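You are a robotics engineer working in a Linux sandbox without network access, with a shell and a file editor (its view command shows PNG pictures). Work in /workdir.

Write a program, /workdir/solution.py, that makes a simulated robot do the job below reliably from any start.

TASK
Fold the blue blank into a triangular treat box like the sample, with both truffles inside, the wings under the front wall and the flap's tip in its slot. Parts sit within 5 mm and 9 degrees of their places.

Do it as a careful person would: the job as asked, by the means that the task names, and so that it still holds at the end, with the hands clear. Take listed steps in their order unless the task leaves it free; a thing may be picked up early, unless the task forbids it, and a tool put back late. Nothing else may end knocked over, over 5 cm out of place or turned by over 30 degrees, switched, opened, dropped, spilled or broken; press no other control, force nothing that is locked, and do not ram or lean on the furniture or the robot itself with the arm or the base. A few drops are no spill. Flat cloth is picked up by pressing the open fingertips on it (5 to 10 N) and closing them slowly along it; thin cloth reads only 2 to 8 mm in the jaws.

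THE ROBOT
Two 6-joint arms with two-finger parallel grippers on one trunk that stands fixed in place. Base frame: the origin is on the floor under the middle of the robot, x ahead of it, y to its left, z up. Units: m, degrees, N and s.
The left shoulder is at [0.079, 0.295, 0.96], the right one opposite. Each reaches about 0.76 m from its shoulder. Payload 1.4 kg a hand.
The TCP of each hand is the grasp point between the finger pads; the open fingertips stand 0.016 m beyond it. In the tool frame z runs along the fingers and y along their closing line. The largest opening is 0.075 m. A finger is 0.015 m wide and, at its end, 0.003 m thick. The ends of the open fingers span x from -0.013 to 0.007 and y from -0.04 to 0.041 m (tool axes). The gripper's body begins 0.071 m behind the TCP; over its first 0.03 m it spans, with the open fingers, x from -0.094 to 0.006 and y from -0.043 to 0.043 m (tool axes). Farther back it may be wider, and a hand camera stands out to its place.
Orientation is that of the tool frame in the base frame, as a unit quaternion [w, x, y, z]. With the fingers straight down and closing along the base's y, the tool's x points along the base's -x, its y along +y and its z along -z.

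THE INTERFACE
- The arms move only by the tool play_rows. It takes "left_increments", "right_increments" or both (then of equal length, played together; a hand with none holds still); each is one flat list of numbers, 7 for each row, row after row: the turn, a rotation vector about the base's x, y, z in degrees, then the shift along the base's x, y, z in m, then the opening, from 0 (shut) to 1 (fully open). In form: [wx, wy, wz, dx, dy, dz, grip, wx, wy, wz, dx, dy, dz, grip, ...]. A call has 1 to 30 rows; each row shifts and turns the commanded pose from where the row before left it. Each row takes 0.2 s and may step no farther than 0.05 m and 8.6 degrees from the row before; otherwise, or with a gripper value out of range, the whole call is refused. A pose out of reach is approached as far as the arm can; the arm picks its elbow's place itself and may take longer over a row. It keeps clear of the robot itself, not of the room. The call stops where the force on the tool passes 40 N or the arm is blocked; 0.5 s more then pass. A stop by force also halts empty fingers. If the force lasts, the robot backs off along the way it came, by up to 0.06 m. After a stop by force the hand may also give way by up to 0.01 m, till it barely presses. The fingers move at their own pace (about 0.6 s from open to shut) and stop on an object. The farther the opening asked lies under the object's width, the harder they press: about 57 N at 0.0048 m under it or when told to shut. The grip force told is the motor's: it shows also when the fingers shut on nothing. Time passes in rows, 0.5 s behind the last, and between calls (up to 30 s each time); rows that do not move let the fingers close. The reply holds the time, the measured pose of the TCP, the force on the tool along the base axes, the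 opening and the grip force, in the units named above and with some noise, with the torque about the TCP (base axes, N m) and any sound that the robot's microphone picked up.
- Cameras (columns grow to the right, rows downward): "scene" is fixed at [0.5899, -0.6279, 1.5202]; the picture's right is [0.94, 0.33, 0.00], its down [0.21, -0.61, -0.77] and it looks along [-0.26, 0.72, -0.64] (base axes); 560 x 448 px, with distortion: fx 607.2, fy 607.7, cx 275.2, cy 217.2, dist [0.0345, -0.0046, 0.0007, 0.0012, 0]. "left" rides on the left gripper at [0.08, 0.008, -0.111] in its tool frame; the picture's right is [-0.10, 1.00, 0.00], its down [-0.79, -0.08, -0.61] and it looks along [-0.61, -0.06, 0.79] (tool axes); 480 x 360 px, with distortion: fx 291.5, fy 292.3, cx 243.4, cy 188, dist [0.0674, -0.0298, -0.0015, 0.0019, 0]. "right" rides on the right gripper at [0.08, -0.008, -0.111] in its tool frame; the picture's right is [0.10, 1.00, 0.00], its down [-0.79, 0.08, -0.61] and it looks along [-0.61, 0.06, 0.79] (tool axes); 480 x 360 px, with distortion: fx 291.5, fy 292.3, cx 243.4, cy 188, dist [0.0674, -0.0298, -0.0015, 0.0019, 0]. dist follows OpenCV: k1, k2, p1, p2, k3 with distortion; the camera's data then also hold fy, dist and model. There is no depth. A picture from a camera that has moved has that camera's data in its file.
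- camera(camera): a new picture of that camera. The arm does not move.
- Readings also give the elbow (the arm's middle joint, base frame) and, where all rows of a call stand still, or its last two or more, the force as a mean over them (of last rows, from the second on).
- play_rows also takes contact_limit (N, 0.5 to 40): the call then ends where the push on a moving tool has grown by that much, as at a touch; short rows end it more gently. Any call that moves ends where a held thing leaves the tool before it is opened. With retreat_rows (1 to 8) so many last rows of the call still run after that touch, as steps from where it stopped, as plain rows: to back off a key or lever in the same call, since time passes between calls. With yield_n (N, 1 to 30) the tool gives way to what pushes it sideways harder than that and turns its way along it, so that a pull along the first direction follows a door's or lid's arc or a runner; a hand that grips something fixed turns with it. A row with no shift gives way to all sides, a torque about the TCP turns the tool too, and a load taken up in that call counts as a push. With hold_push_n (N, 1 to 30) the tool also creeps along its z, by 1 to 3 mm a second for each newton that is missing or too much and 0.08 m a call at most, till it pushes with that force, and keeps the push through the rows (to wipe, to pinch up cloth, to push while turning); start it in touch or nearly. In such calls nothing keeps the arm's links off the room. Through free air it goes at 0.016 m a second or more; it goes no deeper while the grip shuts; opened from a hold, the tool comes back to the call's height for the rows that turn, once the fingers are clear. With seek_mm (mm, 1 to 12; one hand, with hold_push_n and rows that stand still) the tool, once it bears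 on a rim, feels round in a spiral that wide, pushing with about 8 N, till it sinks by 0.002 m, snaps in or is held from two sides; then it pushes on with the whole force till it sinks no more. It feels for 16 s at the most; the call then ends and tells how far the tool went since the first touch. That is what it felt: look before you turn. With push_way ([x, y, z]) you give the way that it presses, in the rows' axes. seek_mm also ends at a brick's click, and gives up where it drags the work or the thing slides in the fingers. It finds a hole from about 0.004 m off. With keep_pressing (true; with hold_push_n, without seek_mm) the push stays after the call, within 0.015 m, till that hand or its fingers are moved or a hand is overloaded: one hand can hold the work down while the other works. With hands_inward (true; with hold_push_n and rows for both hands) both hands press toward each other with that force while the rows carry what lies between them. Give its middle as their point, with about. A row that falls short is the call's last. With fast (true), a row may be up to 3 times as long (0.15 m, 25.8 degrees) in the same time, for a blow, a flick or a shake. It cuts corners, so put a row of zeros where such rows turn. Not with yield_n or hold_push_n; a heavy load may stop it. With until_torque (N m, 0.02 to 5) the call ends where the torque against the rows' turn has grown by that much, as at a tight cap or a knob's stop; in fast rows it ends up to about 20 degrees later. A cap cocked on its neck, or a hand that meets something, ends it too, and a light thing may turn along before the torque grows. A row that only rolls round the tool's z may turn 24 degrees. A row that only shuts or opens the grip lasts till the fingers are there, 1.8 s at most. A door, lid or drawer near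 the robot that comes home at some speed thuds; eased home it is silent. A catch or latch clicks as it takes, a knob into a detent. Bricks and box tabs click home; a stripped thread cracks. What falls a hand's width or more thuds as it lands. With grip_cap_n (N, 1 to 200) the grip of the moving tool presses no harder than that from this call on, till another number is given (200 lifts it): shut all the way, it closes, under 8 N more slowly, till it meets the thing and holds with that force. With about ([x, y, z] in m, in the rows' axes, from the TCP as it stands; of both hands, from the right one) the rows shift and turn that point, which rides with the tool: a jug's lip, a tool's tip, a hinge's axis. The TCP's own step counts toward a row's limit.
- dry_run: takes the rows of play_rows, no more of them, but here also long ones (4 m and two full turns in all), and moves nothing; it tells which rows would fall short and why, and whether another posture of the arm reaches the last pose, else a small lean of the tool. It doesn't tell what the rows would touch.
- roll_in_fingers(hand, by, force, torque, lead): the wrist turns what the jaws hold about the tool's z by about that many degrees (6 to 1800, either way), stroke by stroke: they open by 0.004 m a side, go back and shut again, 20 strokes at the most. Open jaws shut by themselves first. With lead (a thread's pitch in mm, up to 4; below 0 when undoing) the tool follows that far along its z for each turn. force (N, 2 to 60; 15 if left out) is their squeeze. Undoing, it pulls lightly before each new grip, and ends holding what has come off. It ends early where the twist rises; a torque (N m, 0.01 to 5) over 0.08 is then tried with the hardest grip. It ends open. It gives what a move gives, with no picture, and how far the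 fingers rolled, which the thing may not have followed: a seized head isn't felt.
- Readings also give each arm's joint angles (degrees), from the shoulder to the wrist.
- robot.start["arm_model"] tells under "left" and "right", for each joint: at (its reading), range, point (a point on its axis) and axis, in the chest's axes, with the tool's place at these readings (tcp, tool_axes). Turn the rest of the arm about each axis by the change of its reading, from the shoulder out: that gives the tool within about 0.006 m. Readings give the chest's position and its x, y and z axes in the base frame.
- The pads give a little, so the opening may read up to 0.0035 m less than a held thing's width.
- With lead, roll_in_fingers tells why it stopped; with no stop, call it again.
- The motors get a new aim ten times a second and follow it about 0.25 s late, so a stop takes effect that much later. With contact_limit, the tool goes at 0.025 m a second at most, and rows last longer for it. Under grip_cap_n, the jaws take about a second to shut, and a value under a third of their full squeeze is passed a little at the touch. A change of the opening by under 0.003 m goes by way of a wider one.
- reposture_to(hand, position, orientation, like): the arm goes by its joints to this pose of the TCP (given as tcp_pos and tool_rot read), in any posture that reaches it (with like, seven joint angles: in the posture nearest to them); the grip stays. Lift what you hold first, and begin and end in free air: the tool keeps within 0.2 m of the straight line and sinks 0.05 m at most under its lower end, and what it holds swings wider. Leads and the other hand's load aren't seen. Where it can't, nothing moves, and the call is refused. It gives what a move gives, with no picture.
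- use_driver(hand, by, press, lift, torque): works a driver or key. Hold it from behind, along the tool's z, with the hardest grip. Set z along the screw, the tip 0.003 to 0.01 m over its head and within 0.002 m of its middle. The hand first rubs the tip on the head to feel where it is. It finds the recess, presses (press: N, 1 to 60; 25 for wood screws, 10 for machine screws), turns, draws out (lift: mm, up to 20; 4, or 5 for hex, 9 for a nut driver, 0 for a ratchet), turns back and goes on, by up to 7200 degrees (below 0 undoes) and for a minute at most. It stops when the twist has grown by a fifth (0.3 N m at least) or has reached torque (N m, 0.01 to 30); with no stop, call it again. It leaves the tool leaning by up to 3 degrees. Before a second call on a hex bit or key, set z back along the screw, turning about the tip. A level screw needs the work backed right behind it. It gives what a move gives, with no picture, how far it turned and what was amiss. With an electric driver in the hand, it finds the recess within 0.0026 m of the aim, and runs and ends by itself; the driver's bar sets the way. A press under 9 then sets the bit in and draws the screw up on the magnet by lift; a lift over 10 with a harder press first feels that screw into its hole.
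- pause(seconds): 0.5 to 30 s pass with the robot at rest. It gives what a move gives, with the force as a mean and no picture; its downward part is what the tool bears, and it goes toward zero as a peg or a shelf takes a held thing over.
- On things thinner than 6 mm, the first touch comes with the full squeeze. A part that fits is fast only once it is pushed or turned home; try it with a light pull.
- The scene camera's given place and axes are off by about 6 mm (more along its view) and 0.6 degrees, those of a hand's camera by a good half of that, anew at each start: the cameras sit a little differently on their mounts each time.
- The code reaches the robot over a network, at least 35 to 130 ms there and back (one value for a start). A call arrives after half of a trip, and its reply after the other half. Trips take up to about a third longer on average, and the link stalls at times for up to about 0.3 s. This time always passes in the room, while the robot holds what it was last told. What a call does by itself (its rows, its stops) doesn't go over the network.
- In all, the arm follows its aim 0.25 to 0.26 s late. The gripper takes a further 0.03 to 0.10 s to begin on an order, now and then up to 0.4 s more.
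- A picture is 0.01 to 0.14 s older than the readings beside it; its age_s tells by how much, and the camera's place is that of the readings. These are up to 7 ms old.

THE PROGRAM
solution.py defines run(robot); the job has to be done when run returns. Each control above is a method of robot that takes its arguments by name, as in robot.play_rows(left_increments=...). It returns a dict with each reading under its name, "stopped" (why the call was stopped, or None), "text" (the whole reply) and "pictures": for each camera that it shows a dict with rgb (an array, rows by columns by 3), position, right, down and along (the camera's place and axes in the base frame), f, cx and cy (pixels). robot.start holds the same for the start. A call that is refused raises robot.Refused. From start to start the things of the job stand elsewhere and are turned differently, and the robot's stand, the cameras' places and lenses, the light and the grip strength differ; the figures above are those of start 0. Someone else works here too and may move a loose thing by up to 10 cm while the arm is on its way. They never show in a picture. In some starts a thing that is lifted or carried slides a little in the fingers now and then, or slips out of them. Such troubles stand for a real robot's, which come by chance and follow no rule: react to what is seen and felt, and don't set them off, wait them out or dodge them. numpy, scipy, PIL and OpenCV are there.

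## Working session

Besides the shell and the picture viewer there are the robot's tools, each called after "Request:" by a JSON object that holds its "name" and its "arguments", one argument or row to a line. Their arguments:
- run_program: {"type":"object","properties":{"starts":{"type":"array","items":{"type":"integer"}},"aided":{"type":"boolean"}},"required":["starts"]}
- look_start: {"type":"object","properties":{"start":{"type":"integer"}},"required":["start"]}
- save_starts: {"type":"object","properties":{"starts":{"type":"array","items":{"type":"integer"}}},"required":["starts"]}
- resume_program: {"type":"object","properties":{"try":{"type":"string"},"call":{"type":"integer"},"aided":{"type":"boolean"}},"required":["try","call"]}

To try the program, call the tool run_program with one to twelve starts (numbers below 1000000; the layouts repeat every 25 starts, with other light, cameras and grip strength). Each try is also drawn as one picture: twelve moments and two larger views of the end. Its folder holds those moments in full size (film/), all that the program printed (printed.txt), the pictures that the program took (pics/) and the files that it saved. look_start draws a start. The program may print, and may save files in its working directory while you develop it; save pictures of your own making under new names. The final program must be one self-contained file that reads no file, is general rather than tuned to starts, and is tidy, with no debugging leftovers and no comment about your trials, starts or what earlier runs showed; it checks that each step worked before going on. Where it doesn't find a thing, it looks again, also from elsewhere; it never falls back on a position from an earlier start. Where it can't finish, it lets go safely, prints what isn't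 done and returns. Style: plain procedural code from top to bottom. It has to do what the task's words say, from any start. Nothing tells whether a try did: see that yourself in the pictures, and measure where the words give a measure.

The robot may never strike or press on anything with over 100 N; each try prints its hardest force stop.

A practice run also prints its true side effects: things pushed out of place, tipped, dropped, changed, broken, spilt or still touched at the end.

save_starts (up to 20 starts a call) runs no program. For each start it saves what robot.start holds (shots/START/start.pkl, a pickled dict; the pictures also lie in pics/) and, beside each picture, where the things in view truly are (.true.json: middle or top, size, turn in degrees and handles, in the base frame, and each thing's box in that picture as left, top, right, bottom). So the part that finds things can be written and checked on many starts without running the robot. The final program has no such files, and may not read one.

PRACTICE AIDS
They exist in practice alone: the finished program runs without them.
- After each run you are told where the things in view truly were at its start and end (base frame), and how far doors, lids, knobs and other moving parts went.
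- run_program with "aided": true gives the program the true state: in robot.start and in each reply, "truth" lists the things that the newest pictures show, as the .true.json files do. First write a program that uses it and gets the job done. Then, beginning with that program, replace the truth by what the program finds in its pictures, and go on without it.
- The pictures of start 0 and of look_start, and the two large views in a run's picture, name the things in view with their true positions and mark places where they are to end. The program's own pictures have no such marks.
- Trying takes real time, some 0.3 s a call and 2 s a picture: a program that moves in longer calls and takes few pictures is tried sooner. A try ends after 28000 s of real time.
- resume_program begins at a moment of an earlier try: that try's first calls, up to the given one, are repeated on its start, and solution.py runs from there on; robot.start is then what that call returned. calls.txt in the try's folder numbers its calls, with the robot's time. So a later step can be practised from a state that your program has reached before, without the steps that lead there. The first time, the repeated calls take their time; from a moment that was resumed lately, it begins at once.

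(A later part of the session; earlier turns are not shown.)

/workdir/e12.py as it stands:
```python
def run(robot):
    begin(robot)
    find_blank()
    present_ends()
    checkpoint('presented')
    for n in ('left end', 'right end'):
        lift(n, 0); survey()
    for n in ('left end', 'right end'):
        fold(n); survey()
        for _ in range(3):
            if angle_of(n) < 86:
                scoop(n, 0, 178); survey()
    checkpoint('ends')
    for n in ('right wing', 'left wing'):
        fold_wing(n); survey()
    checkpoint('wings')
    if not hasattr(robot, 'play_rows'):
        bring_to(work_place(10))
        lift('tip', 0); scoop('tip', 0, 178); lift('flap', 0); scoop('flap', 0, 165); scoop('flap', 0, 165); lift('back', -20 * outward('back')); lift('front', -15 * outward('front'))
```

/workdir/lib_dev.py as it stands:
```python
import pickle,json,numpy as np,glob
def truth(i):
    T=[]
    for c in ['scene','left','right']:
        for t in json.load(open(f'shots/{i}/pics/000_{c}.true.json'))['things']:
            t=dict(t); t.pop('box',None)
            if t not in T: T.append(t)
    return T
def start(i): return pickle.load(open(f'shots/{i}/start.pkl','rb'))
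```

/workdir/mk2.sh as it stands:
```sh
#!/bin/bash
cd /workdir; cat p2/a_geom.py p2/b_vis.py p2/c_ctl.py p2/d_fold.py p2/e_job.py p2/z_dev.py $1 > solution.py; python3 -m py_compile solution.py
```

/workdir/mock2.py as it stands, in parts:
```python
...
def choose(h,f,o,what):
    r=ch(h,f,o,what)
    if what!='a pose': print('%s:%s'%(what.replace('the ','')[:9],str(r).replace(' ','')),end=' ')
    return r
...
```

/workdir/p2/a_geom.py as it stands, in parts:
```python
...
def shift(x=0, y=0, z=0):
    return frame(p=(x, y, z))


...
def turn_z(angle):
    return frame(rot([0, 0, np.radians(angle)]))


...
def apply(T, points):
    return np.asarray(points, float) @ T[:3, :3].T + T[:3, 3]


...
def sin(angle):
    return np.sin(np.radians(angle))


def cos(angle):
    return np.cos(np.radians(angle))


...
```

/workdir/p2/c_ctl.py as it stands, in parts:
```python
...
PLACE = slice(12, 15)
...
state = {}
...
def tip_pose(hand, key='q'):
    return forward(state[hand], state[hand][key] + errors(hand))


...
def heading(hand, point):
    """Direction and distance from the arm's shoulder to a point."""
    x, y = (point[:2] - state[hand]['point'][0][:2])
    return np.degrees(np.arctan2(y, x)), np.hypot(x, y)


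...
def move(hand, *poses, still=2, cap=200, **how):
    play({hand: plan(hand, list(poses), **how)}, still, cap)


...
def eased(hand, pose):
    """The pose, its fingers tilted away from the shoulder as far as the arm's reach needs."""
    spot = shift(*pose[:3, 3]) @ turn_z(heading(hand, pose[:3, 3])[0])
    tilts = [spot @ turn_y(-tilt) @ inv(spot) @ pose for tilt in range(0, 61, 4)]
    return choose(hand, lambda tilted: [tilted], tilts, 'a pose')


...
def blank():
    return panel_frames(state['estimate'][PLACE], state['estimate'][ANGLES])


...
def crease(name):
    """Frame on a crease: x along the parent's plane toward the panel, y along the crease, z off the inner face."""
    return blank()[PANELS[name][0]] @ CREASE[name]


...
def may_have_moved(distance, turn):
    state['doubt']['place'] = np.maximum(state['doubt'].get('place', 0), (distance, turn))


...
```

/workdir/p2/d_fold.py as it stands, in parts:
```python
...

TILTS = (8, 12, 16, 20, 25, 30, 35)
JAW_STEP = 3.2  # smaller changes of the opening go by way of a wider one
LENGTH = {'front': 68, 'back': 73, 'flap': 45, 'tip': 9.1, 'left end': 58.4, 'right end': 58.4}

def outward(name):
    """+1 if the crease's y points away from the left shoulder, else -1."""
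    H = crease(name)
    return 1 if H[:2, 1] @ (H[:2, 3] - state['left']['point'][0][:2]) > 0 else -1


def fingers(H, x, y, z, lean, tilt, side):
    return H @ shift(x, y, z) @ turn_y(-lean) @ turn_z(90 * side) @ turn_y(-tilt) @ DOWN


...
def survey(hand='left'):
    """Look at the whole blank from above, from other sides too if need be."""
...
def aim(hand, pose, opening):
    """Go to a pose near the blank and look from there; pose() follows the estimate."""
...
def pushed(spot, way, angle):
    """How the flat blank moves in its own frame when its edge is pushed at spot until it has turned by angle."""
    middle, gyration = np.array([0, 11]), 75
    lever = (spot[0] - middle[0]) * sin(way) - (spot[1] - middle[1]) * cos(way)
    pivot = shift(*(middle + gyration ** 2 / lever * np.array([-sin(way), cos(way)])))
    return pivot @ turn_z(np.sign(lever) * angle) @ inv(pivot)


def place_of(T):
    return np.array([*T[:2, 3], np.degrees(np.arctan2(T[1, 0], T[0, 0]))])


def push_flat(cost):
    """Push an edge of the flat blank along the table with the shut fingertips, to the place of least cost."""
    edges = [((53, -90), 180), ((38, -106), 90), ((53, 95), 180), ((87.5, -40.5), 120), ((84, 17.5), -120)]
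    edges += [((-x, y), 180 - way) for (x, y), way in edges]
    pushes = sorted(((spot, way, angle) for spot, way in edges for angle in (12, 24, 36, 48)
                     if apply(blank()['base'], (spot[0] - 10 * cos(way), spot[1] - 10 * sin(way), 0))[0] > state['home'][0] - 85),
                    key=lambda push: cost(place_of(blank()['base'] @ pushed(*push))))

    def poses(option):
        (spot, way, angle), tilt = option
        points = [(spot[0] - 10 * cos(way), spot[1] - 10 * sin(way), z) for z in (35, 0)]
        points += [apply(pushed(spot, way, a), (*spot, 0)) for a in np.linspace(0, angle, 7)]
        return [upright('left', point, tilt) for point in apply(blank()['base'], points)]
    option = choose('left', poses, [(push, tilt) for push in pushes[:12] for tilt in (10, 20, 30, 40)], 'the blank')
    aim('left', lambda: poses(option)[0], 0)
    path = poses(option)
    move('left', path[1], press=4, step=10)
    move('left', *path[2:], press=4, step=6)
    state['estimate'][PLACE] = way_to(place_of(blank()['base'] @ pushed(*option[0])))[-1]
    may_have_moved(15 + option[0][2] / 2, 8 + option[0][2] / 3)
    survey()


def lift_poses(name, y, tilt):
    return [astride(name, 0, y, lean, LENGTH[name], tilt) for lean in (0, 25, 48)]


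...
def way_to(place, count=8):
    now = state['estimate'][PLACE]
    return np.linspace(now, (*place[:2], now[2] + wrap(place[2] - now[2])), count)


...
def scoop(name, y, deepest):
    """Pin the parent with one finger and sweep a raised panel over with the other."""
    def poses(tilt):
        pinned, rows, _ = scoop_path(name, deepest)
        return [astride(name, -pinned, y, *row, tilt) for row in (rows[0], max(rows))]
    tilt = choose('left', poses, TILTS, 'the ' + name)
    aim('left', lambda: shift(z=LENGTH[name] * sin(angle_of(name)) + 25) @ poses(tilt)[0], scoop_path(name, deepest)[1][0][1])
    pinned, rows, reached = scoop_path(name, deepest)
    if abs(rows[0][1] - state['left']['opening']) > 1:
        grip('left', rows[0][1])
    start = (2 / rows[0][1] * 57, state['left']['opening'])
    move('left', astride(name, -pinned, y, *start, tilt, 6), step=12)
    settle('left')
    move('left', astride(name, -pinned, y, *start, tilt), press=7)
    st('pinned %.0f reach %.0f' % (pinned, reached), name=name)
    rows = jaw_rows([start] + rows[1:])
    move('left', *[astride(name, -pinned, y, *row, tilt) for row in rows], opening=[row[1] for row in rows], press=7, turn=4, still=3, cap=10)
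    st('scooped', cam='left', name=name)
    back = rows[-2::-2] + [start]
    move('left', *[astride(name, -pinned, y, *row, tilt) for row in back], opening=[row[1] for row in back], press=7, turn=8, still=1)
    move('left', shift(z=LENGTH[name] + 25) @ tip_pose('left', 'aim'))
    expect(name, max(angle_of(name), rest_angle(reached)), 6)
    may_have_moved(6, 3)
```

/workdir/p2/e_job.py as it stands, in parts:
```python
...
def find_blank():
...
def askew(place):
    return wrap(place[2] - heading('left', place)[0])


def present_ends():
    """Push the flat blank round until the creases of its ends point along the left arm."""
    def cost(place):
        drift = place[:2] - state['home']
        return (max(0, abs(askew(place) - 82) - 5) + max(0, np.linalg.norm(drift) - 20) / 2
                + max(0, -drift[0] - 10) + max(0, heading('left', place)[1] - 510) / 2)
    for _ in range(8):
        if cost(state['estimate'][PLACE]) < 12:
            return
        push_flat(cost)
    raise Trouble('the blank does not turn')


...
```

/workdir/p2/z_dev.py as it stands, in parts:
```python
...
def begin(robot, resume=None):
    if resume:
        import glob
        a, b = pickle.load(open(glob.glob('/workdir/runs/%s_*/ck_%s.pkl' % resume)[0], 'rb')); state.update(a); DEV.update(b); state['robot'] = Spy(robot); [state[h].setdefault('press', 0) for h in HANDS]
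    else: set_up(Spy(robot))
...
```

```bash
cd /workdir && python - <<'EOF'
s=open('p2/d_fold.py').read()
s=s.replace("for lean in (0, 25, 48)]","for lean in ((0, 20) if name == 'tip' else (0, 28, 56))]")
s=s.replace("TILTS = (8, 12, 16, 20, 25, 30, 35)","TILTS = (8, 12, 16, 20, 25, 30, 35, 40)")
s=s.replace("    move('left', shift(z=LENGTH[name] + 25) @ tip_pose('left', 'aim'))\n","    move('left', eased('left', shift(z=LENGTH[name] + 10) @ tip_pose('left', 'aim')), still=0)\n")
open('p2/d_fold.py','w').write(s)
s=open('p2/e_job.py').read()
s=s.replace("""    for _ in range(8):
        if cost(state['estimate'][PLACE]) < 12:""","""    for pushes in range(8):
        if cost(state['estimate'][PLACE]) < 12 + 4 * pushes:""").replace("max(0, heading('left', place)[1] - 510) / 2","max(0, heading('left', place)[1] - 520) / 2")
open('p2/e_job.py','w').write(s)
EOF
./mk2.sh e12.py; time python mock2.py 1 4 5 8 9 15 16 18 19 20 | sed "s/blank's n:/C/g; s/blank:/P/g; s/'//g; s/left /L/g; s/right /R/g; s/left/L/g; s/right/R/g"
```

```text
# 1 P(((53,95),180,24),20) P(((-53,-90),0,12),30) Lend:20 Rend:16 Lend:(150,25) Lend:16 Rend:(150,35) Rend:12 Rwin:(138,45) Lwing:(138,-30) C(6,90,25,Lend,-11,1) tip:12 tip:12 flap:16 flap:16 flap:16 back:20 front:12 OK 126
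# 4 P(((53,95),180,24),20) P(((-53,-90),0,24),30) Lend:20 Rend:16 Lend:(150,30) Lend:16 Rend:(150,35) Rend:12 Rwin:(138,45) Lwing:(138,-30) C(6,90,25,Lend,-11,1) tip:12 tip:12 flap:16 flap:12 flap:12 back:16 front:12 OK 126
# 5 P(((-53,-90),0,36),20) Lend:12 Rend:8 Lend:(150,20) Lend:8 Rend:(150,25) Rend:8 Rwin:(138,45) Lwing:(138,-30) C(6,90,25,Lend,-11,1) tip:8 tip:8 flap:8 flap:8 flap:8 back:8 front:8 OK 122
# 8 P(((53,95),180,24),10) P(((-53,-90),0,12),30) Lend:16 Rend:12 Lend:(150,25) Lend:12 Rend:(150,30) Rend:8 Rwin:(138,45) Lwing:(138,-30) C(6,90,25,Lend,-11,1) tip:8 tip:8 flap:12 flap:12 flap:12 back:16 front:8 OK 126
# 9 P(((53,95),180,12),10) P(((-53,-90),0,12),40) Lend:20 Rend:20 Lend:(150,30) Lend:20 Rend:(150,35) Rend:20 Rwin:(138,45) Lwing:(138,-30) C(6,90,25,Lend,-11,1) tip:16 tip:16 flap:20 flap:20 flap:20 back:25 front:20 OK 126
# 15 P(((-53,-90),0,24),30) Lend:25 Rend:16 Lend:(150,30) Lend:20 Rend:(140,40) Rend:12 Rwin:(138,45) Lwing:(138,-15) C(6,90,25,Lend,-11,1) tip:8 tip:8 flap:12 flap:8 flap:8 back:16 front:8 OK 122
# 16 P(((-53,-90),0,48),30) P(((87.5,-40.5),120,12),40) Lend:16 Rend:12 Lend:(150,25) Lend:16 Rend:(150,30) Rend:12 Rwin:(138,45) Lwing:(138,-30) C(6,90,25,Lend,-11,1) tip:8 tip:8 flap:12 flap:12 flap:8 back:16 front:8 OK 126
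# 18 P(((53,95),180,24),20) P(((-53,-90),0,24),30) Lend:20 Rend:16 Lend:(150,30) Lend:20 Rend:(150,35) Rend:12 Rwin:(138,45) Lwing:(138,-30) C(6,90,25,Lend,-11,1) tip:12 tip:12 flap:16 flap:16 flap:16 back:20 front:16 OK 126
# 19 P(((-84,17.5),300,24),10) P(((53,95),180,36),20) Lend:20 Rend:12 Lend:(150,25) Lend:16 Rend:(150,35) Rend:8 Rwin:(138,45) Lwing:(138,-30) C(6,90,25,Lend,-11,1) tip:8 tip:8 flap:8 flap:8 flap:8 back:12 front:8 OK 126
# 20 P(((53,95),180,24),20) P(((-53,-90),0,36),30) Lend:20 Rend:12 Lend:(150,30) Lend:16 Rend:(150,35) Rend:8 Rwin:(138,45) Lwing:(138,-30) C(6,90,25,Lend,-11,1) tip:8 tip:8 flap:12 flap:12 flap:12 back:16 front:8 OK 126
real	0m27.938s
user	0m27.364s
sys	0m0.112s
```

Request:
{"name": "run_program", "arguments": {
  "starts": [3],
  "aided": true
}}

```text
start 3: the program crashed; ended at 35 s after 18 calls; force stops 0; side effects: none; picture: runs/037_start3/film.png
truly, at the start (base frame, m): blue box blank middle [0.49, 0.089, 0.751], turned 5.0 degrees; gold truffle middle [0.424, -0.15, 0.764], turned -84.0 degrees; gold truffle middle [0.43, -0.208, 0.764], turned -84.0 degrees; ruler middle [0.42, -0.58, 0.751], turned -10.0 degrees; finished sample box middle [0.481, 0.365, 0.782], turned -120.0 degrees; blue box blank tip middle [0.476, 0.244, 0.751], turned to 0.0 degrees (shut 90.0, open 0.0); kitchen scale tare button middle [0.604, -0.615, 0.769], slid to -0.0 (shut 0.0, open 0.002); blue box blank flap middle [0.479, 0.213, 0.751], turned to 0.0 degrees (shut 120.0, open 0.0); long blue card offcut middle [0.611, 0.371, 0.75], its own corners [[0.585, 0.423, 0.75], [0.61, 0.332, 0.75], [0.636, 0.356, 0.75], [0.636, 0.356, 0.75]], 100% lying open; blue box blank back middle [0.484, 0.16, 0.751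], turned to 0.0 degrees (shut 120.0, open 0.0); kitchen scale middle [0.69, -0.56, 0.759], turned -90.0 degrees; blue box blank left end middle [0.421, 0.083, 0.751], turned to 0.0 degrees (shut 90.0, open 0.0); truffle dish middle [0.427, -0.179, 0.754], turned -84.0 degrees
truly, at the end (base frame, m): blue box blank middle [0.602, 0.106, 0.751], turned 4.0 degrees; gold truffle middle [0.424, -0.15, 0.764], turned -84.0 degrees; gold truffle middle [0.43, -0.208, 0.764], turned -84.0 degrees; blue box blank left end middle [0.533, 0.101, 0.751], turned to 0.4 degrees (shut 90.0, open 0.0); blue box blank left wing middle [0.522, 0.074, 0.751], turned to 0.1 degrees (shut 90.0, open 0.0); blue box blank back middle [0.597, 0.177, 0.751], turned to 0.0 degrees (shut 120.0, open 0.0); blue box blank front middle [0.608, 0.037, 0.751], turned to 0.0 degrees (shut 120.0, open 0.0); blue box blank flap middle [0.593, 0.23, 0.751], turned to 0.0 degrees (shut 120.0, open 0.0); blue box blank right end middle [0.671, 0.112, 0.751], turned to 0.6 degrees (shut 90.0, open 0.0); blue box blank tip middle [0.591, 0.261, 0.751], turned to 0.0 degrees (shut 90.0, open 0.0); taped front base flap of the blue box middle [0.699, 0.162, 0.77], turned to 0.5 degrees (shut 90.0, open 0.0); ruler middle [0.42, -0.58, 0.751], turned -10.0 degrees; blue box blank right wing middle [0.686, 0.086, 0.751], turned to 0.1 degrees (shut 90.0, open 0.0); base of the mint box middle [0.715, 0.083, 0.774], turned to -0.4 degrees (shut 0.0, open 19.0); right base tab of the blue box middle [0.725, 0.155, 0.775], turned to 90.0 degrees (shut 90.0, open 0.0); back base flap of the blue box middle [0.699, 0.194, 0.754], turned to -0.1 degrees (shut 90.0, open 0.0)
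truly, parts that move: blue box blank tip turns from 90 (shut) to 0 (open) degrees: 0 at the start, 0 to 0 on the way, 0 at the end; kitchen scale tare button slides from 0 (shut) to 2 (open) mm: -0 at the start, -0 to -0 on the way, -0 at the end; blue box blank flap turns from 120 (shut) to 0 (open) degrees: 0 at the start, 0 to 0 on the way, 0 at the end; blue box blank back turns from 120 (shut) to 0 (open) degrees: 0 at the start, -0.1 to 0 on the way, 0 at the end; blue box blank left end turns from 90 (shut) to 0 (open) degrees: 0 at the start, 0 to 0.5 on the way, 0.4 at the end; blue box blank right end turns from 90 (shut) to 0 (open) degrees: 0 at the start, 0 to 0.6 on the way, 0.6 at the end; blue box blank right wing turns from 90 (shut) to 0 (open) degrees: 0 at the start, 0 to 0.1 on the way, 0.1 at the end; blue box blank front turns from 120 (shut) to 0 (open) degrees: 0 at the start, 0 to 0.1 on the way, 0 at the end
look left 2 True 125/125 jump [ 5.7  7.  -1. ] EST [491.9  97.5   6.2]  | TRUE [490.  89.] 5 t0 
look left 4 True 125/125 jump [-0.6  1.4 -0.7] EST [491.7  97.8   5.3]  | TRUE [490.  89.] 5 t0 
look left 6 True 129/129 jump [-0.6 -1.9 -1.2] EST [492.3  99.2   5.2]  | TRUE [490.  89.] 5 t0 
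look left 8 True 98/98 jump [1.6 1.7 0.8] EST [491.6  99.2   5.4]  | TRUE [490.  89.] 5 t0 
look left 12 False 17/163 jump [0. 0. 0.] EST [538.8 125.8  53.4]  | TRUE [602. 106.] 4 t0 
look left 14 False 24/131 jump [0. 0. 0.] EST [538.8 125.8  53.4]  | TRUE [602. 106.] 4 t0 
look left 16 False 25/157 jump [0. 0. 0.] EST [538.8 125.8  53.4]  | TRUE [602. 106.] 4 t0 
look left 18 False 22/142 jump [0. 0. 0.] EST [538.8 125.8  53.4]  | TRUE [602. 106.] 4 t0 
Traceback (most recent call last):
  File "solution.py", line 1016, in run
    present_ends()
    ~~~~~~~~~~~~^^
  File "solution.py", line 939, in present_ends
    push_flat(cost)
    ~~~~~~~~~^^^^^^
  File "solution.py", line 711, in push_flat
    survey()
    ~~~~~~^^
  File "solution.py", line 659, in survey
    raise Trouble('the blank is not to be seen')
<run_path>.Trouble: the blank is not to be seen
```

View /workdir/runs/037_start3/film.png

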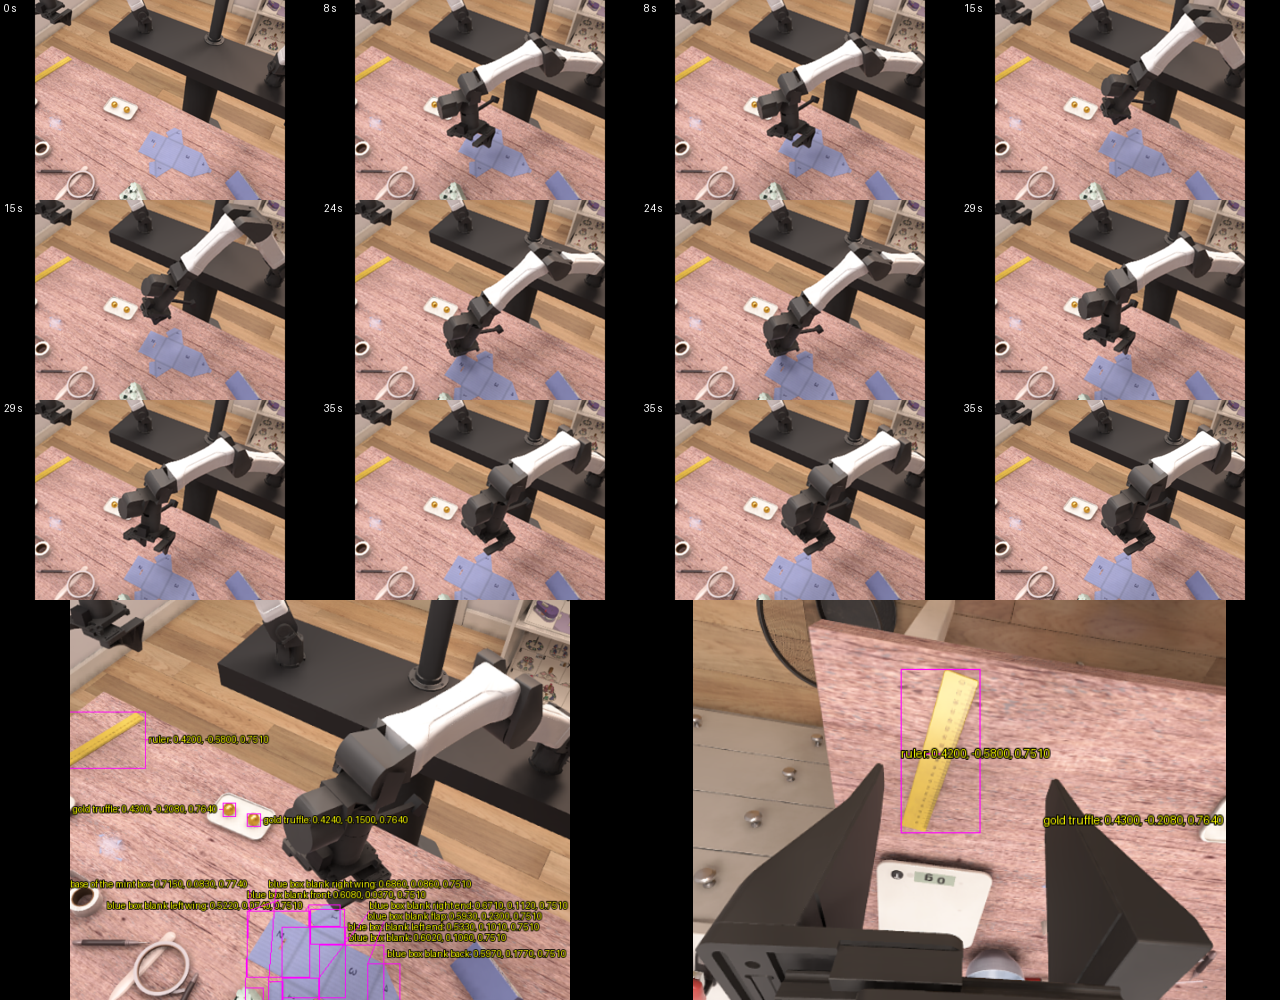

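```bash
cd /workdir && python - <<'EOF'
s=open('p2/d_fold.py').read()
a=s.index('def push_flat('); b=s.index('def lift_poses(')
s=s[:a]+'''def push_flat(cost):
    """Push an edge of the flat blank along the table with a finger's inner face, to the place of least cost."""
    edges = [((50, -90), 180), ((38, -103), 90), ((50, 95), 180), ((25, 134.2), -137), ((86, -37.8), 120), ((84, 14), -120)]
    edges += [((-x, y), 180 - way) for (x, y), way in edges]
    pushes = sorted(((spot, way, angle) for spot, way in edges for angle in (10, 20, 32)
                     if apply(blank()['base'], (spot[0] - 10 * cos(way), spot[1] - 10 * sin(way), 0))[0] > state['home'][0] - 85),
                    key=lambda push: cost(place_of(blank()['base'] @ pushed(*push))))

    def poses(option):
        (spot, way, angle), lean, tilt = option
        edge = shift(*spot) @ turn_z(way + 180)
        side = outward(blank()['base'] @ pushed(spot, way, angle / 2) @ edge)
        stops = [(0, 10, 35), (0, 10, 0)] + [(a, -12 * (a > 0), 0) for a in np.linspace(0, angle, 5)]
        return [fingers(blank()['base'] @ pushed(spot, way, a) @ edge, x - 20 * cos(lean), 0, z + 20 * sin(lean), -lean, tilt, side)
                for a, x, z in stops]
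    options = [(push, lean, tilt) for push in pushes[:12] for lean, tilt in ((10, 10), (10, 25), (28, 10), (28, 25), (10, 40))]
    option = choose('left', poses, options, 'the blank')
    aim('left', lambda: poses(option)[0], 40)
    move('left', *poses(option)[1:], press=5, step=8)
    state['estimate'][PLACE] = way_to(place_of(blank()['base'] @ pushed(*option[0])))[-1]
    may_have_moved(20 + option[0][2] / 2, 8 + option[0][2] / 2)
    survey()


'''+s[b:]
s=s.replace('''def outward(name):
    """+1 if the crease's y points away from the left shoulder, else -1."""
    H = crease(name)
''','''def outward(H):
    """+1 if the frame's y points away from the left shoulder, else -1."""
''').replace("outward(name)","outward(crease(name))")
open('p2/d_fold.py','w').write(s)
s=open('e12.py').read().replace("outward('back')","outward(crease('back'))").replace("outward('front')","outward(crease('front'))")
open('e12.py','w').write(s)
EOF
cat > e13.py <<'EOF'
def run(robot):
    begin(robot)
    find_blank()
    present_ends()
    print('psi', askew(state['estimate'][PLACE]), state['estimate'][PLACE][:2] - state['home'])
EOF
./mk2.sh e13.py; time python mock2.py $(seq 0 24) | sed "s/blank's n:/C/g; s/blank:/P/g; s/'//g" | grep -v '^$' | paste - - | cut -c1-220
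```

```text
# 0 P(((25,134.2),-137,32),10,10) P(((-50,-90),0,20),10,25) psi 87.02055957584554 [  6.4 -18.1]	OK 9
# 1 P(((50,95),180,20),10,25) P(((-50,-90),0,20),10,40) psi 83.50659064401214 [-1.9  8. ]	OK 9
# 2 P(((-84,14),300,32),10,10) P(((50,95),180,32),10,25) P(((-50,-90),0,20),10,25) psi 81.83476695479146 [  9. -36.]	OK 12
# 3 P(((25,134.2),-137,32),10,10) P(((-50,-90),0,20),10,25) psi 83.13844045096744 [  2.5 -19.1]	OK 9
# 4 P(((25,134.2),-137,32),10,10) P(((-50,-90),0,20),10,40) psi 85.25480605128001 [  3.8 -18.9]	OK 9
# 5 P(((25,134.2),-137,20),10,10) psi 70.44215259999046 [ -1.2 -24.1]	OK 6
# 6 P(((25,134.2),-137,20),10,40) P(((-50,-90),0,32),10,25) P(((50,95),180,20),10,10) psi 82.34194764580428 [  3.5 -17.9]	OK 12
# 7 P(((25,134.2),-137,32),10,10) P(((-50,-90),0,20),10,25) psi 83.73930678405634 [  2.5 -19.1]	OK 9
# 8 P(((25,134.2),-137,20),10,10) psi 66.21018600276915 [ -2.8 -23.9]	OK 6
# 9 P(((50,95),180,10),10,10) P(((-50,-90),0,10),10,40) psi 83.68319414756922 [0.1 2.6]	OK 9
# 10 P(((25,134.2),-137,32),10,10) psi 74.30235227226817 [ -3.2 -38.1]	OK 6
# 11 P(((25,134.2),-137,32),10,10) psi 74.01160236037623 [ -3.2 -38.1]	OK 6
# 12 P(((25,134.2),-137,32),10,10) P(((-50,-90),0,32),10,40) psi 86.74832413518152 [ 9.9 -5.4]	OK 9
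# 13 P(((25,134.2),-137,32),10,10) psi 75.37442474446485 [  2.1 -38.2]	OK 6
# 14 P(((25,134.2),-137,20),10,10) psi 72.1946373266608 [  2.2 -24. ]	OK 6
# 15 P(((25,134.2),-137,20),10,10) psi 75.70095983475863 [  2.2 -24. ]	OK 6
# 16 P(((25,134.2),-137,32),10,10) P(((-50,-90),0,20),10,40) psi 81.23744396082282 [  1.2 -19.2]	OK 9
# 17 P(((25,134.2),-137,32),10,10) P(((-50,-90),0,20),10,10) psi 86.92073428436191 [  2.5 -19.1]	OK 9
# 18 P(((25,134.2),-137,32),10,10) P(((-50,-90),0,20),10,40) psi 86.9704724488439 [  2.5 -19.1]	OK 9
# 19 P(((-50,-90),0,32),10,25) P(((50,95),180,32),10,25) psi 78.77093099638921 [ 10.6 -16.3]	OK 9
# 20 P(((25,134.2),-137,32),10,25) P(((-50,-90),0,32),10,40) psi 84.70511173419425 [ 9.1 -6.8]	OK 9
# 21 P(((25,134.2),-137,32),10,10) P(((-50,-90),0,20),10,25) psi 80.90446724609927 [  5.1 -18.5]	OK 9
# 22 P(((-84,14),300,32),10,10) P(((50,95),180,32),10,25) P(((-50,-90),0,32),10,25) psi 86.68516683870507 [ 14.7 -23.3]	OK 12
# 23 P(((25,134.2),-137,32),10,10) P(((-50,-90),0,20),10,25) psi 87.22593669071614 [  6.4 -18.1]	OK 9
# 24 P(((25,134.2),-137,32),10,10) P(((-50,-90),0,20),10,25) psi 83.2940128327632 [  2.5 -19.1]	OK 9
real	0m13.471s
user	0m13.357s
sys	0m0.176s
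```

```bash
cd /workdir && ./mk2.sh e12.py
```

```text
(no output)
```

Request:
{"name": "run_program", "arguments": {
  "starts": [3],
  "aided": true
}}

```text
start 3: the program crashed; ended at 199 s after 114 calls; force stops 0; side effects: none; picture: runs/038_start3/film.png
truly, at the start (base frame, m): blue box blank middle [0.49, 0.089, 0.751], turned 5.0 degrees; gold truffle middle [0.424, -0.15, 0.764], turned -84.0 degrees; gold truffle middle [0.43, -0.208, 0.764], turned -84.0 degrees; ruler middle [0.42, -0.58, 0.751], turned -10.0 degrees; finished sample box middle [0.481, 0.365, 0.782], turned -120.0 degrees; blue box blank tip middle [0.476, 0.244, 0.751], turned to 0.0 degrees (shut 90.0, open 0.0); kitchen scale tare button middle [0.604, -0.615, 0.769], slid to -0.0 (shut 0.0, open 0.002); blue box blank flap middle [0.479, 0.213, 0.751], turned to 0.0 degrees (shut 120.0, open 0.0); long blue card offcut middle [0.611, 0.371, 0.75], its own corners [[0.585, 0.423, 0.75], [0.61, 0.332, 0.75], [0.636, 0.356, 0.75], [0.636, 0.356, 0.75]], 100% lying open; blue box blank back middle [0.484, 0.16, 0.751], turned to 0.0 degrees (shut 120.0, open 0.0); kitchen scale middle [0.69, -0.56, 0.759], turned -90.0 degrees; blue box blank left end middle [0.421, 0.083, 0.751], turned to 0.0 degrees (shut 90.0, open 0.0); truffle dish middle [0.427, -0.179, 0.754], turned -84.0 degrees
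truly, at the end (base frame, m): blue box blank middle [0.488, 0.069, 0.751], turned 54.0 degrees; gold truffle middle [0.424, -0.15, 0.764], turned -84.0 degrees; gold truffle middle [0.43, -0.208, 0.764], turned -84.0 degrees; blue box blank right wing middle [0.539, 0.094, 0.783], turned to 0.4 degrees (shut 90.0, open 0.0); blue box blank left wing middle [0.475, 0.006, 0.782], turned to -0.5 degrees (shut 90.0, open 0.0); blue box blank right end middle [0.518, 0.11, 0.77], turned to 88.8 degrees (shut 90.0, open 0.0); blue box blank left end middle [0.456, 0.025, 0.769], turned to 75.1 degrees (shut 90.0, open 0.0); blue box blank front middle [0.544, 0.028, 0.751], turned to 1.3 degrees (shut 120.0, open 0.0); blue box blank back middle [0.431, 0.111, 0.751], turned to 0.2 degrees (shut 120.0, open 0.0); blue box blank flap middle [0.388, 0.142, 0.751], turned to 0.0 degrees (shut 120.0, open 0.0); base of the mint box middle [0.673, 0.093, 0.774], turned to -0.0 degrees (shut 0.0, open 19.0); blue box blank tip middle [0.363, 0.16, 0.751], turned to -0.0 degrees (shut 90.0, open 0.0); front of the mint box middle [0.696, 0.071, 0.78], turned to -0.0 degrees (shut 0.0, open 19.0); right front gusset of the mint box middle [0.697, 0.045, 0.767], turned to 0.0 degrees (shut 0.0, open -90.0); right back gusset of the mint box middle [0.693, 0.048, 0.75], turned to -0.1 degrees (shut 0.0, open 90.0); lid flap of the mint box middle [0.709, 0.066, 0.77], turned to -0.0 degrees (shut 0.0, open 130.0)
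truly, parts that move: blue box blank tip turns from 90 (shut) to 0 (open) degrees: 0 at the start, 0 to 0 on the way, -0 at the end; kitchen scale tare button slides from 0 (shut) to 2 (open) mm: -0 at the start, -0 to -0 on the way, -0 at the end; blue box blank flap turns from 120 (shut) to 0 (open) degrees: 0 at the start, 0 to 0 on the way, 0 at the end; blue box blank back turns from 120 (shut) to 0 (open) degrees: 0 at the start, 0 to 0.9 on the way, 0.2 at the end; blue box blank left end turns from 90 (shut) to 0 (open) degrees: 0 at the start, 0 to 170.8 on the way, 75.1 at the end; blue box blank right end turns from 90 (shut) to 0 (open) degrees: 0 at the start, 0 to 161.4 on the way, 88.8 at the end; blue box blank right wing turns from 90 (shut) to 0 (open) degrees: 0 at the start, -0.8 to 0.4 on the way, 0.4 at the end; blue box blank front turns from 120 (shut) to 0 (open) degrees: 0 at the start, 0 to 2.2 on the way, 1.3 at the end
end=94 | TRUE [491.  65.] 53 t0 Rend=22 Lend=93
look left 75 True 126/128 jump [ 1.3  0.8 -0.4] EST [492.5  76.4  53.8] Rend=21 Lend=94 | TRUE [491.  65.] 53 t0 Rend=22 Lend=93
  around 81 w 20.0 f 0.1 F [ 4.   0.6 -2.1] tip [40.7  1.9 12.9] TRUE [491.  65.] 53 t0 Rend=20 Lend=93
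  pinched 83 w 0.6 f 51.0 F [ 9.4  1.5 -1.2] tip [26.2 -2.8 34.3] TRUE [491.  64.] 51 t0 Rend=51 Lend=93
  folded 85 w 0.6 f 51.2 F [-3.9  2.6  5.9] tip [-42.9  -9.1  32.6] TRUE [496.  54.] 54 t7 Rend=143 Lend=93
look left 90 True 134/135 jump [-1.9 -3.8 -0.1] EST [490.1  79.3  55.1] Rend=78 Lend=94 | TRUE [489.  69.] 54 t0 Rend=78 Lend=93
look left 92 True 116/121 jump [-1.4  0.4 -1.2] EST [490.6  79.8  55. ] Rend=77 Lend=93 | TRUE [489.  69.] 54 t0 Rend=78 Lend=93
  pinned 58 reach 168 96 w 74.8 f 0.0 F [ 1.1 -0.5  7.7] tip [-20.6  -1.9  -0.3] 
  scooped 98 w 31.8 f 0.1 F [-0.5  0.4  2.9] tip [-37.4  -1.6   3.4] TRUE [490.  71.] 54 t0 Rend=161 Lend=75
look left 102 True 100/137 jump [ 1.5 -0.  -0.2] EST [489.9  79.3  54.9] Rend=89 Lend=93 | TRUE [488.  69.] 54 t0 Rend=89 Lend=75
CHECKPOINT ends 102
look left 104 False 58/100 jump [0. 0. 0.] EST [489.9  79.3  54.9] Rend=89 Lend=93 | TRUE [488.  69.] 54 t0 Rend=89 Lend=75
look left 106 True 92/130 jump [ 0.9 -0.8  0.7] EST [489.4  78.6  54.8] Rend=89 Lend=93 | TRUE [488.  69.] 54 t0 Rend=89 Lend=75
look left 108 False 57/100 jump [0. 0. 0.] EST [489.4  78.6  54.8] Rend=89 Lend=93 | TRUE [488.  69.] 54 t0 Rend=89 Lend=75
look left 110 True 99/136 jump [-0.6  0.3  0.2] EST [490.3  78.8  54.9] Rend=89 Lend=93 | TRUE [488.  69.] 54 t0 Rend=89 Lend=75
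look left 112 False 55/98 jump [0. 0. 0.] EST [490.3  78.8  54.9] Rend=89 Lend=93 | TRUE [488.  69.] 54 t0 Rend=89 Lend=75
look left 114 True 103/139 jump [0.3 0.1 0.4] EST [490.2  78.2  54.8] Rend=89 Lend=93 | TRUE [488.  69.] 54 t0 Rend=89 Lend=75
Traceback (most recent call last):
  File "solution.py", line 1027, in run
    fold_wing(n); survey()
    ~~~~~~~~~^^^
  File "solution.py", line 836, in fold_wing
    aim('left', lambda: on_wing(name, angle_of(name), 55), 24)
    ~~~^^^^^^^^^^^^^^^^^^^^^^^^^^^^^^^^^^^^^^^^^^^^^^^^^^^^^^^
  File "solution.py", line 675, in aim
    raise Trouble('the blank does not stay in view')
<run_path>.Trouble: the blank does not stay in view
```

```bash
cd /workdir && head -38 runs/038_start3/printed.txt | sed 's/look left/L/; s/jump/j/' | cut -c1-130
```

```text
L 2 True 125/125 j [ 5.8  7.1 -1. ] EST [492.   97.4   6.2]  | TRUE [490.  89.] 5 t0 
L 4 True 124/124 j [-0.5  1.4 -0.9] EST [491.8  97.8   5.2]  | TRUE [490.  89.] 5 t0 
L 6 True 130/131 j [-0.5 -1.9 -0.9] EST [492.2  99.    5.2]  | TRUE [490.  89.] 5 t0 
L 8 True 190/191 j [ 1.9 -1.1  1.7] EST [492.3  98.8   5.4]  | TRUE [490.  89.] 5 t0 
L 11 True 138/138 j [ 3.1  6.6 -0.4] EST [481.4  55.7  37.4]  | TRUE [479.  49.] 37 t0 
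L 13 True 68/68 j [-1.4  1.2 -0.1] EST [481.9  55.4  37.6]  | TRUE [479.  49.] 37 t0 
L 16 True 137/137 j [-3.9 -1.4 -1.4] EST [499.1  78.5  52.9]  | TRUE [497.  70.] 52 t0 
CHECKPOINT presented 16
L 18 True 113/115 j [ 2.3 -1.2  1.1] EST [498.4  78.9  52.9]  | TRUE [497.  70.] 52 t0 
  down 0.0 -0.19 24 w 63.8 f 0.0 F [-1.7  1.1 22.5] tip [26.6 -3.5 -3.3] 
  caught 25 w 58.8 f 7.2 F [-0.8 -0.6 22.2] tip [27.  -3.8 -3.6] 
  leaned 27 w 53.6 f 9.6 F [-6.1 -0.9 21.3] tip [14.  -3.  17.4] TRUE [495.  68.] 53 t0 Lend=55
L 31 True 144/144 j [-1.8 -0.2 -1.4] EST [498.5  80.4  53.3] Lend=22 | TRUE [496.  71.] 53 t0 Lend=22
L 33 True 110/110 j [ 0.6 -1.3  1.6] EST [497.6  80.3  53.4] Lend=22 | TRUE [496.  71.] 53 t0 Lend=22
  down 0.0 0.68 37 w 64.0 f 0.0 F [-4.1  2.1 21.6] tip [30.2 -0.3 -3.6] 
  down -0.5 0.21 38 w 64.0 f 0.1 F [-5.4  2.2 20. ] tip [30.1 -0.1 -3.7] 
  caught 39 w 59.0 f 7.8 F [ 1.5  0.1 21.1] tip [29.6 -0.2 -3.5] 
  leaned 41 w 53.2 f 13.6 F [-0.4  2.4 21.3] tip [14.2 -1.4 18.8] TRUE [497.  72.] 53 t0 Rend=55 Lend=22
L 45 True 129/129 j [ 3.4 -2.9 -0.3] EST [493.9  79.5  54. ] Rend=20 Lend=22 | TRUE [490.  68.] 53 t0 Rend=22 Lend=22
L 47 True 110/112 j [ 1.5  1.5 -0.8] EST [492.7  78.7  54.2] Rend=21 Lend=21 | TRUE [490.  68.] 53 t0 Rend=22 Lend=22
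  around 53 w 20.6 f 0.0 F [-1.   1.   0.9] tip [43.3  1.3 13. ] TRUE [490.  68.] 53 t0 Rend=22 Lend=22
  pinched 55 w 0.6 f 50.8 F [ 3.8 -7.1 -0.5] tip [24.7  1.4 35.5] TRUE [493.  70.] 52 t0 Rend=22 Lend=50
  folded 57 w 0.6 f 51.3 F [-10.2  -1.2   2.5] tip [-41.3   0.4  22. ] TRUE [492.  71.] 55 t0 Rend=22 Lend=150 Lwing=-2
L 62 True 143/143 j [3.8 0.4 1. ] EST [490.9  75.8  53.7] Rend=21 Lend=81 | TRUE [490.  64.] 53 t0 Rend=22 Lend=81
L 64 True 143/146 j [ 1.   0.3 -1.6] EST [490.6  75.5  53.6] Rend=21 Lend=81 | TRUE [490.  64.] 53 t0 Rend=22 Lend=81
  pinned 61 reach 176 67 w 74.8 f 0.1 F [-2.5 -0.7  7.3] tip [-23.9   0.7  -0.7] 
  scooped 69 w 32.8 f 0.6 F [ 5.  -1.9  6.8] tip [-39.9   1.    1.9] TRUE [489.  63.] 53 t0 Rend=22 Lend=171 Lwing=-14
L 73 True 138/139 j [-2.8  0.3  1.3] EST [492.1  76.5  53.9] Rend=21 Lend=94 | TRUE [491.  65.] 53 t0 Rend=22 Lend=93
L 75 True 126/128 j [ 1.3  0.8 -0.4] EST [492.5  76.4  53.8] Rend=21 Lend=94 | TRUE [491.  65.] 53 t0 Rend=22 Lend=93
  around 81 w 20.0 f 0.1 F [ 4.   0.6 -2.1] tip [40.7  1.9 12.9] TRUE [491.  65.] 53 t0 Rend=20 Lend=93
  pinched 83 w 0.6 f 51.0 F [ 9.4  1.5 -1.2] tip [26.2 -2.8 34.3] TRUE [491.  64.] 51 t0 Rend=51 Lend=93
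  folded 85 w 0.6 f 51.2 F [-3.9  2.6  5.9] tip [-42.9  -9.1  32.6] TRUE [496.  54.] 54 t7 Rend=143 Lend=93
L 90 True 134/135 j [-1.9 -3.8 -0.1] EST [490.1  79.3  55.1] Rend=78 Lend=94 | TRUE [489.  69.] 54 t0 Rend=78 Lend=93
L 92 True 116/121 j [-1.4  0.4 -1.2] EST [490.6  79.8  55. ] Rend=77 Lend=93 | TRUE [489.  69.] 54 t0 Rend=78 Lend=93
  pinned 58 reach 168 96 w 74.8 f 0.0 F [ 1.1 -0.5  7.7] tip [-20.6  -1.9  -0.3] 
  scooped 98 w 31.8 f 0.1 F [-0.5  0.4  2.9] tip [-37.4  -1.6   3.4] TRUE [490.  71.] 54 t0 Rend=161 Lend=75
L 102 True 100/137 j [ 1.5 -0.  -0.2] EST [489.9  79.3  54.9] Rend=89 Lend=93 | TRUE [488.  69.] 54 t0 Rend=89 Lend=75
CHECKPOINT ends 102
```

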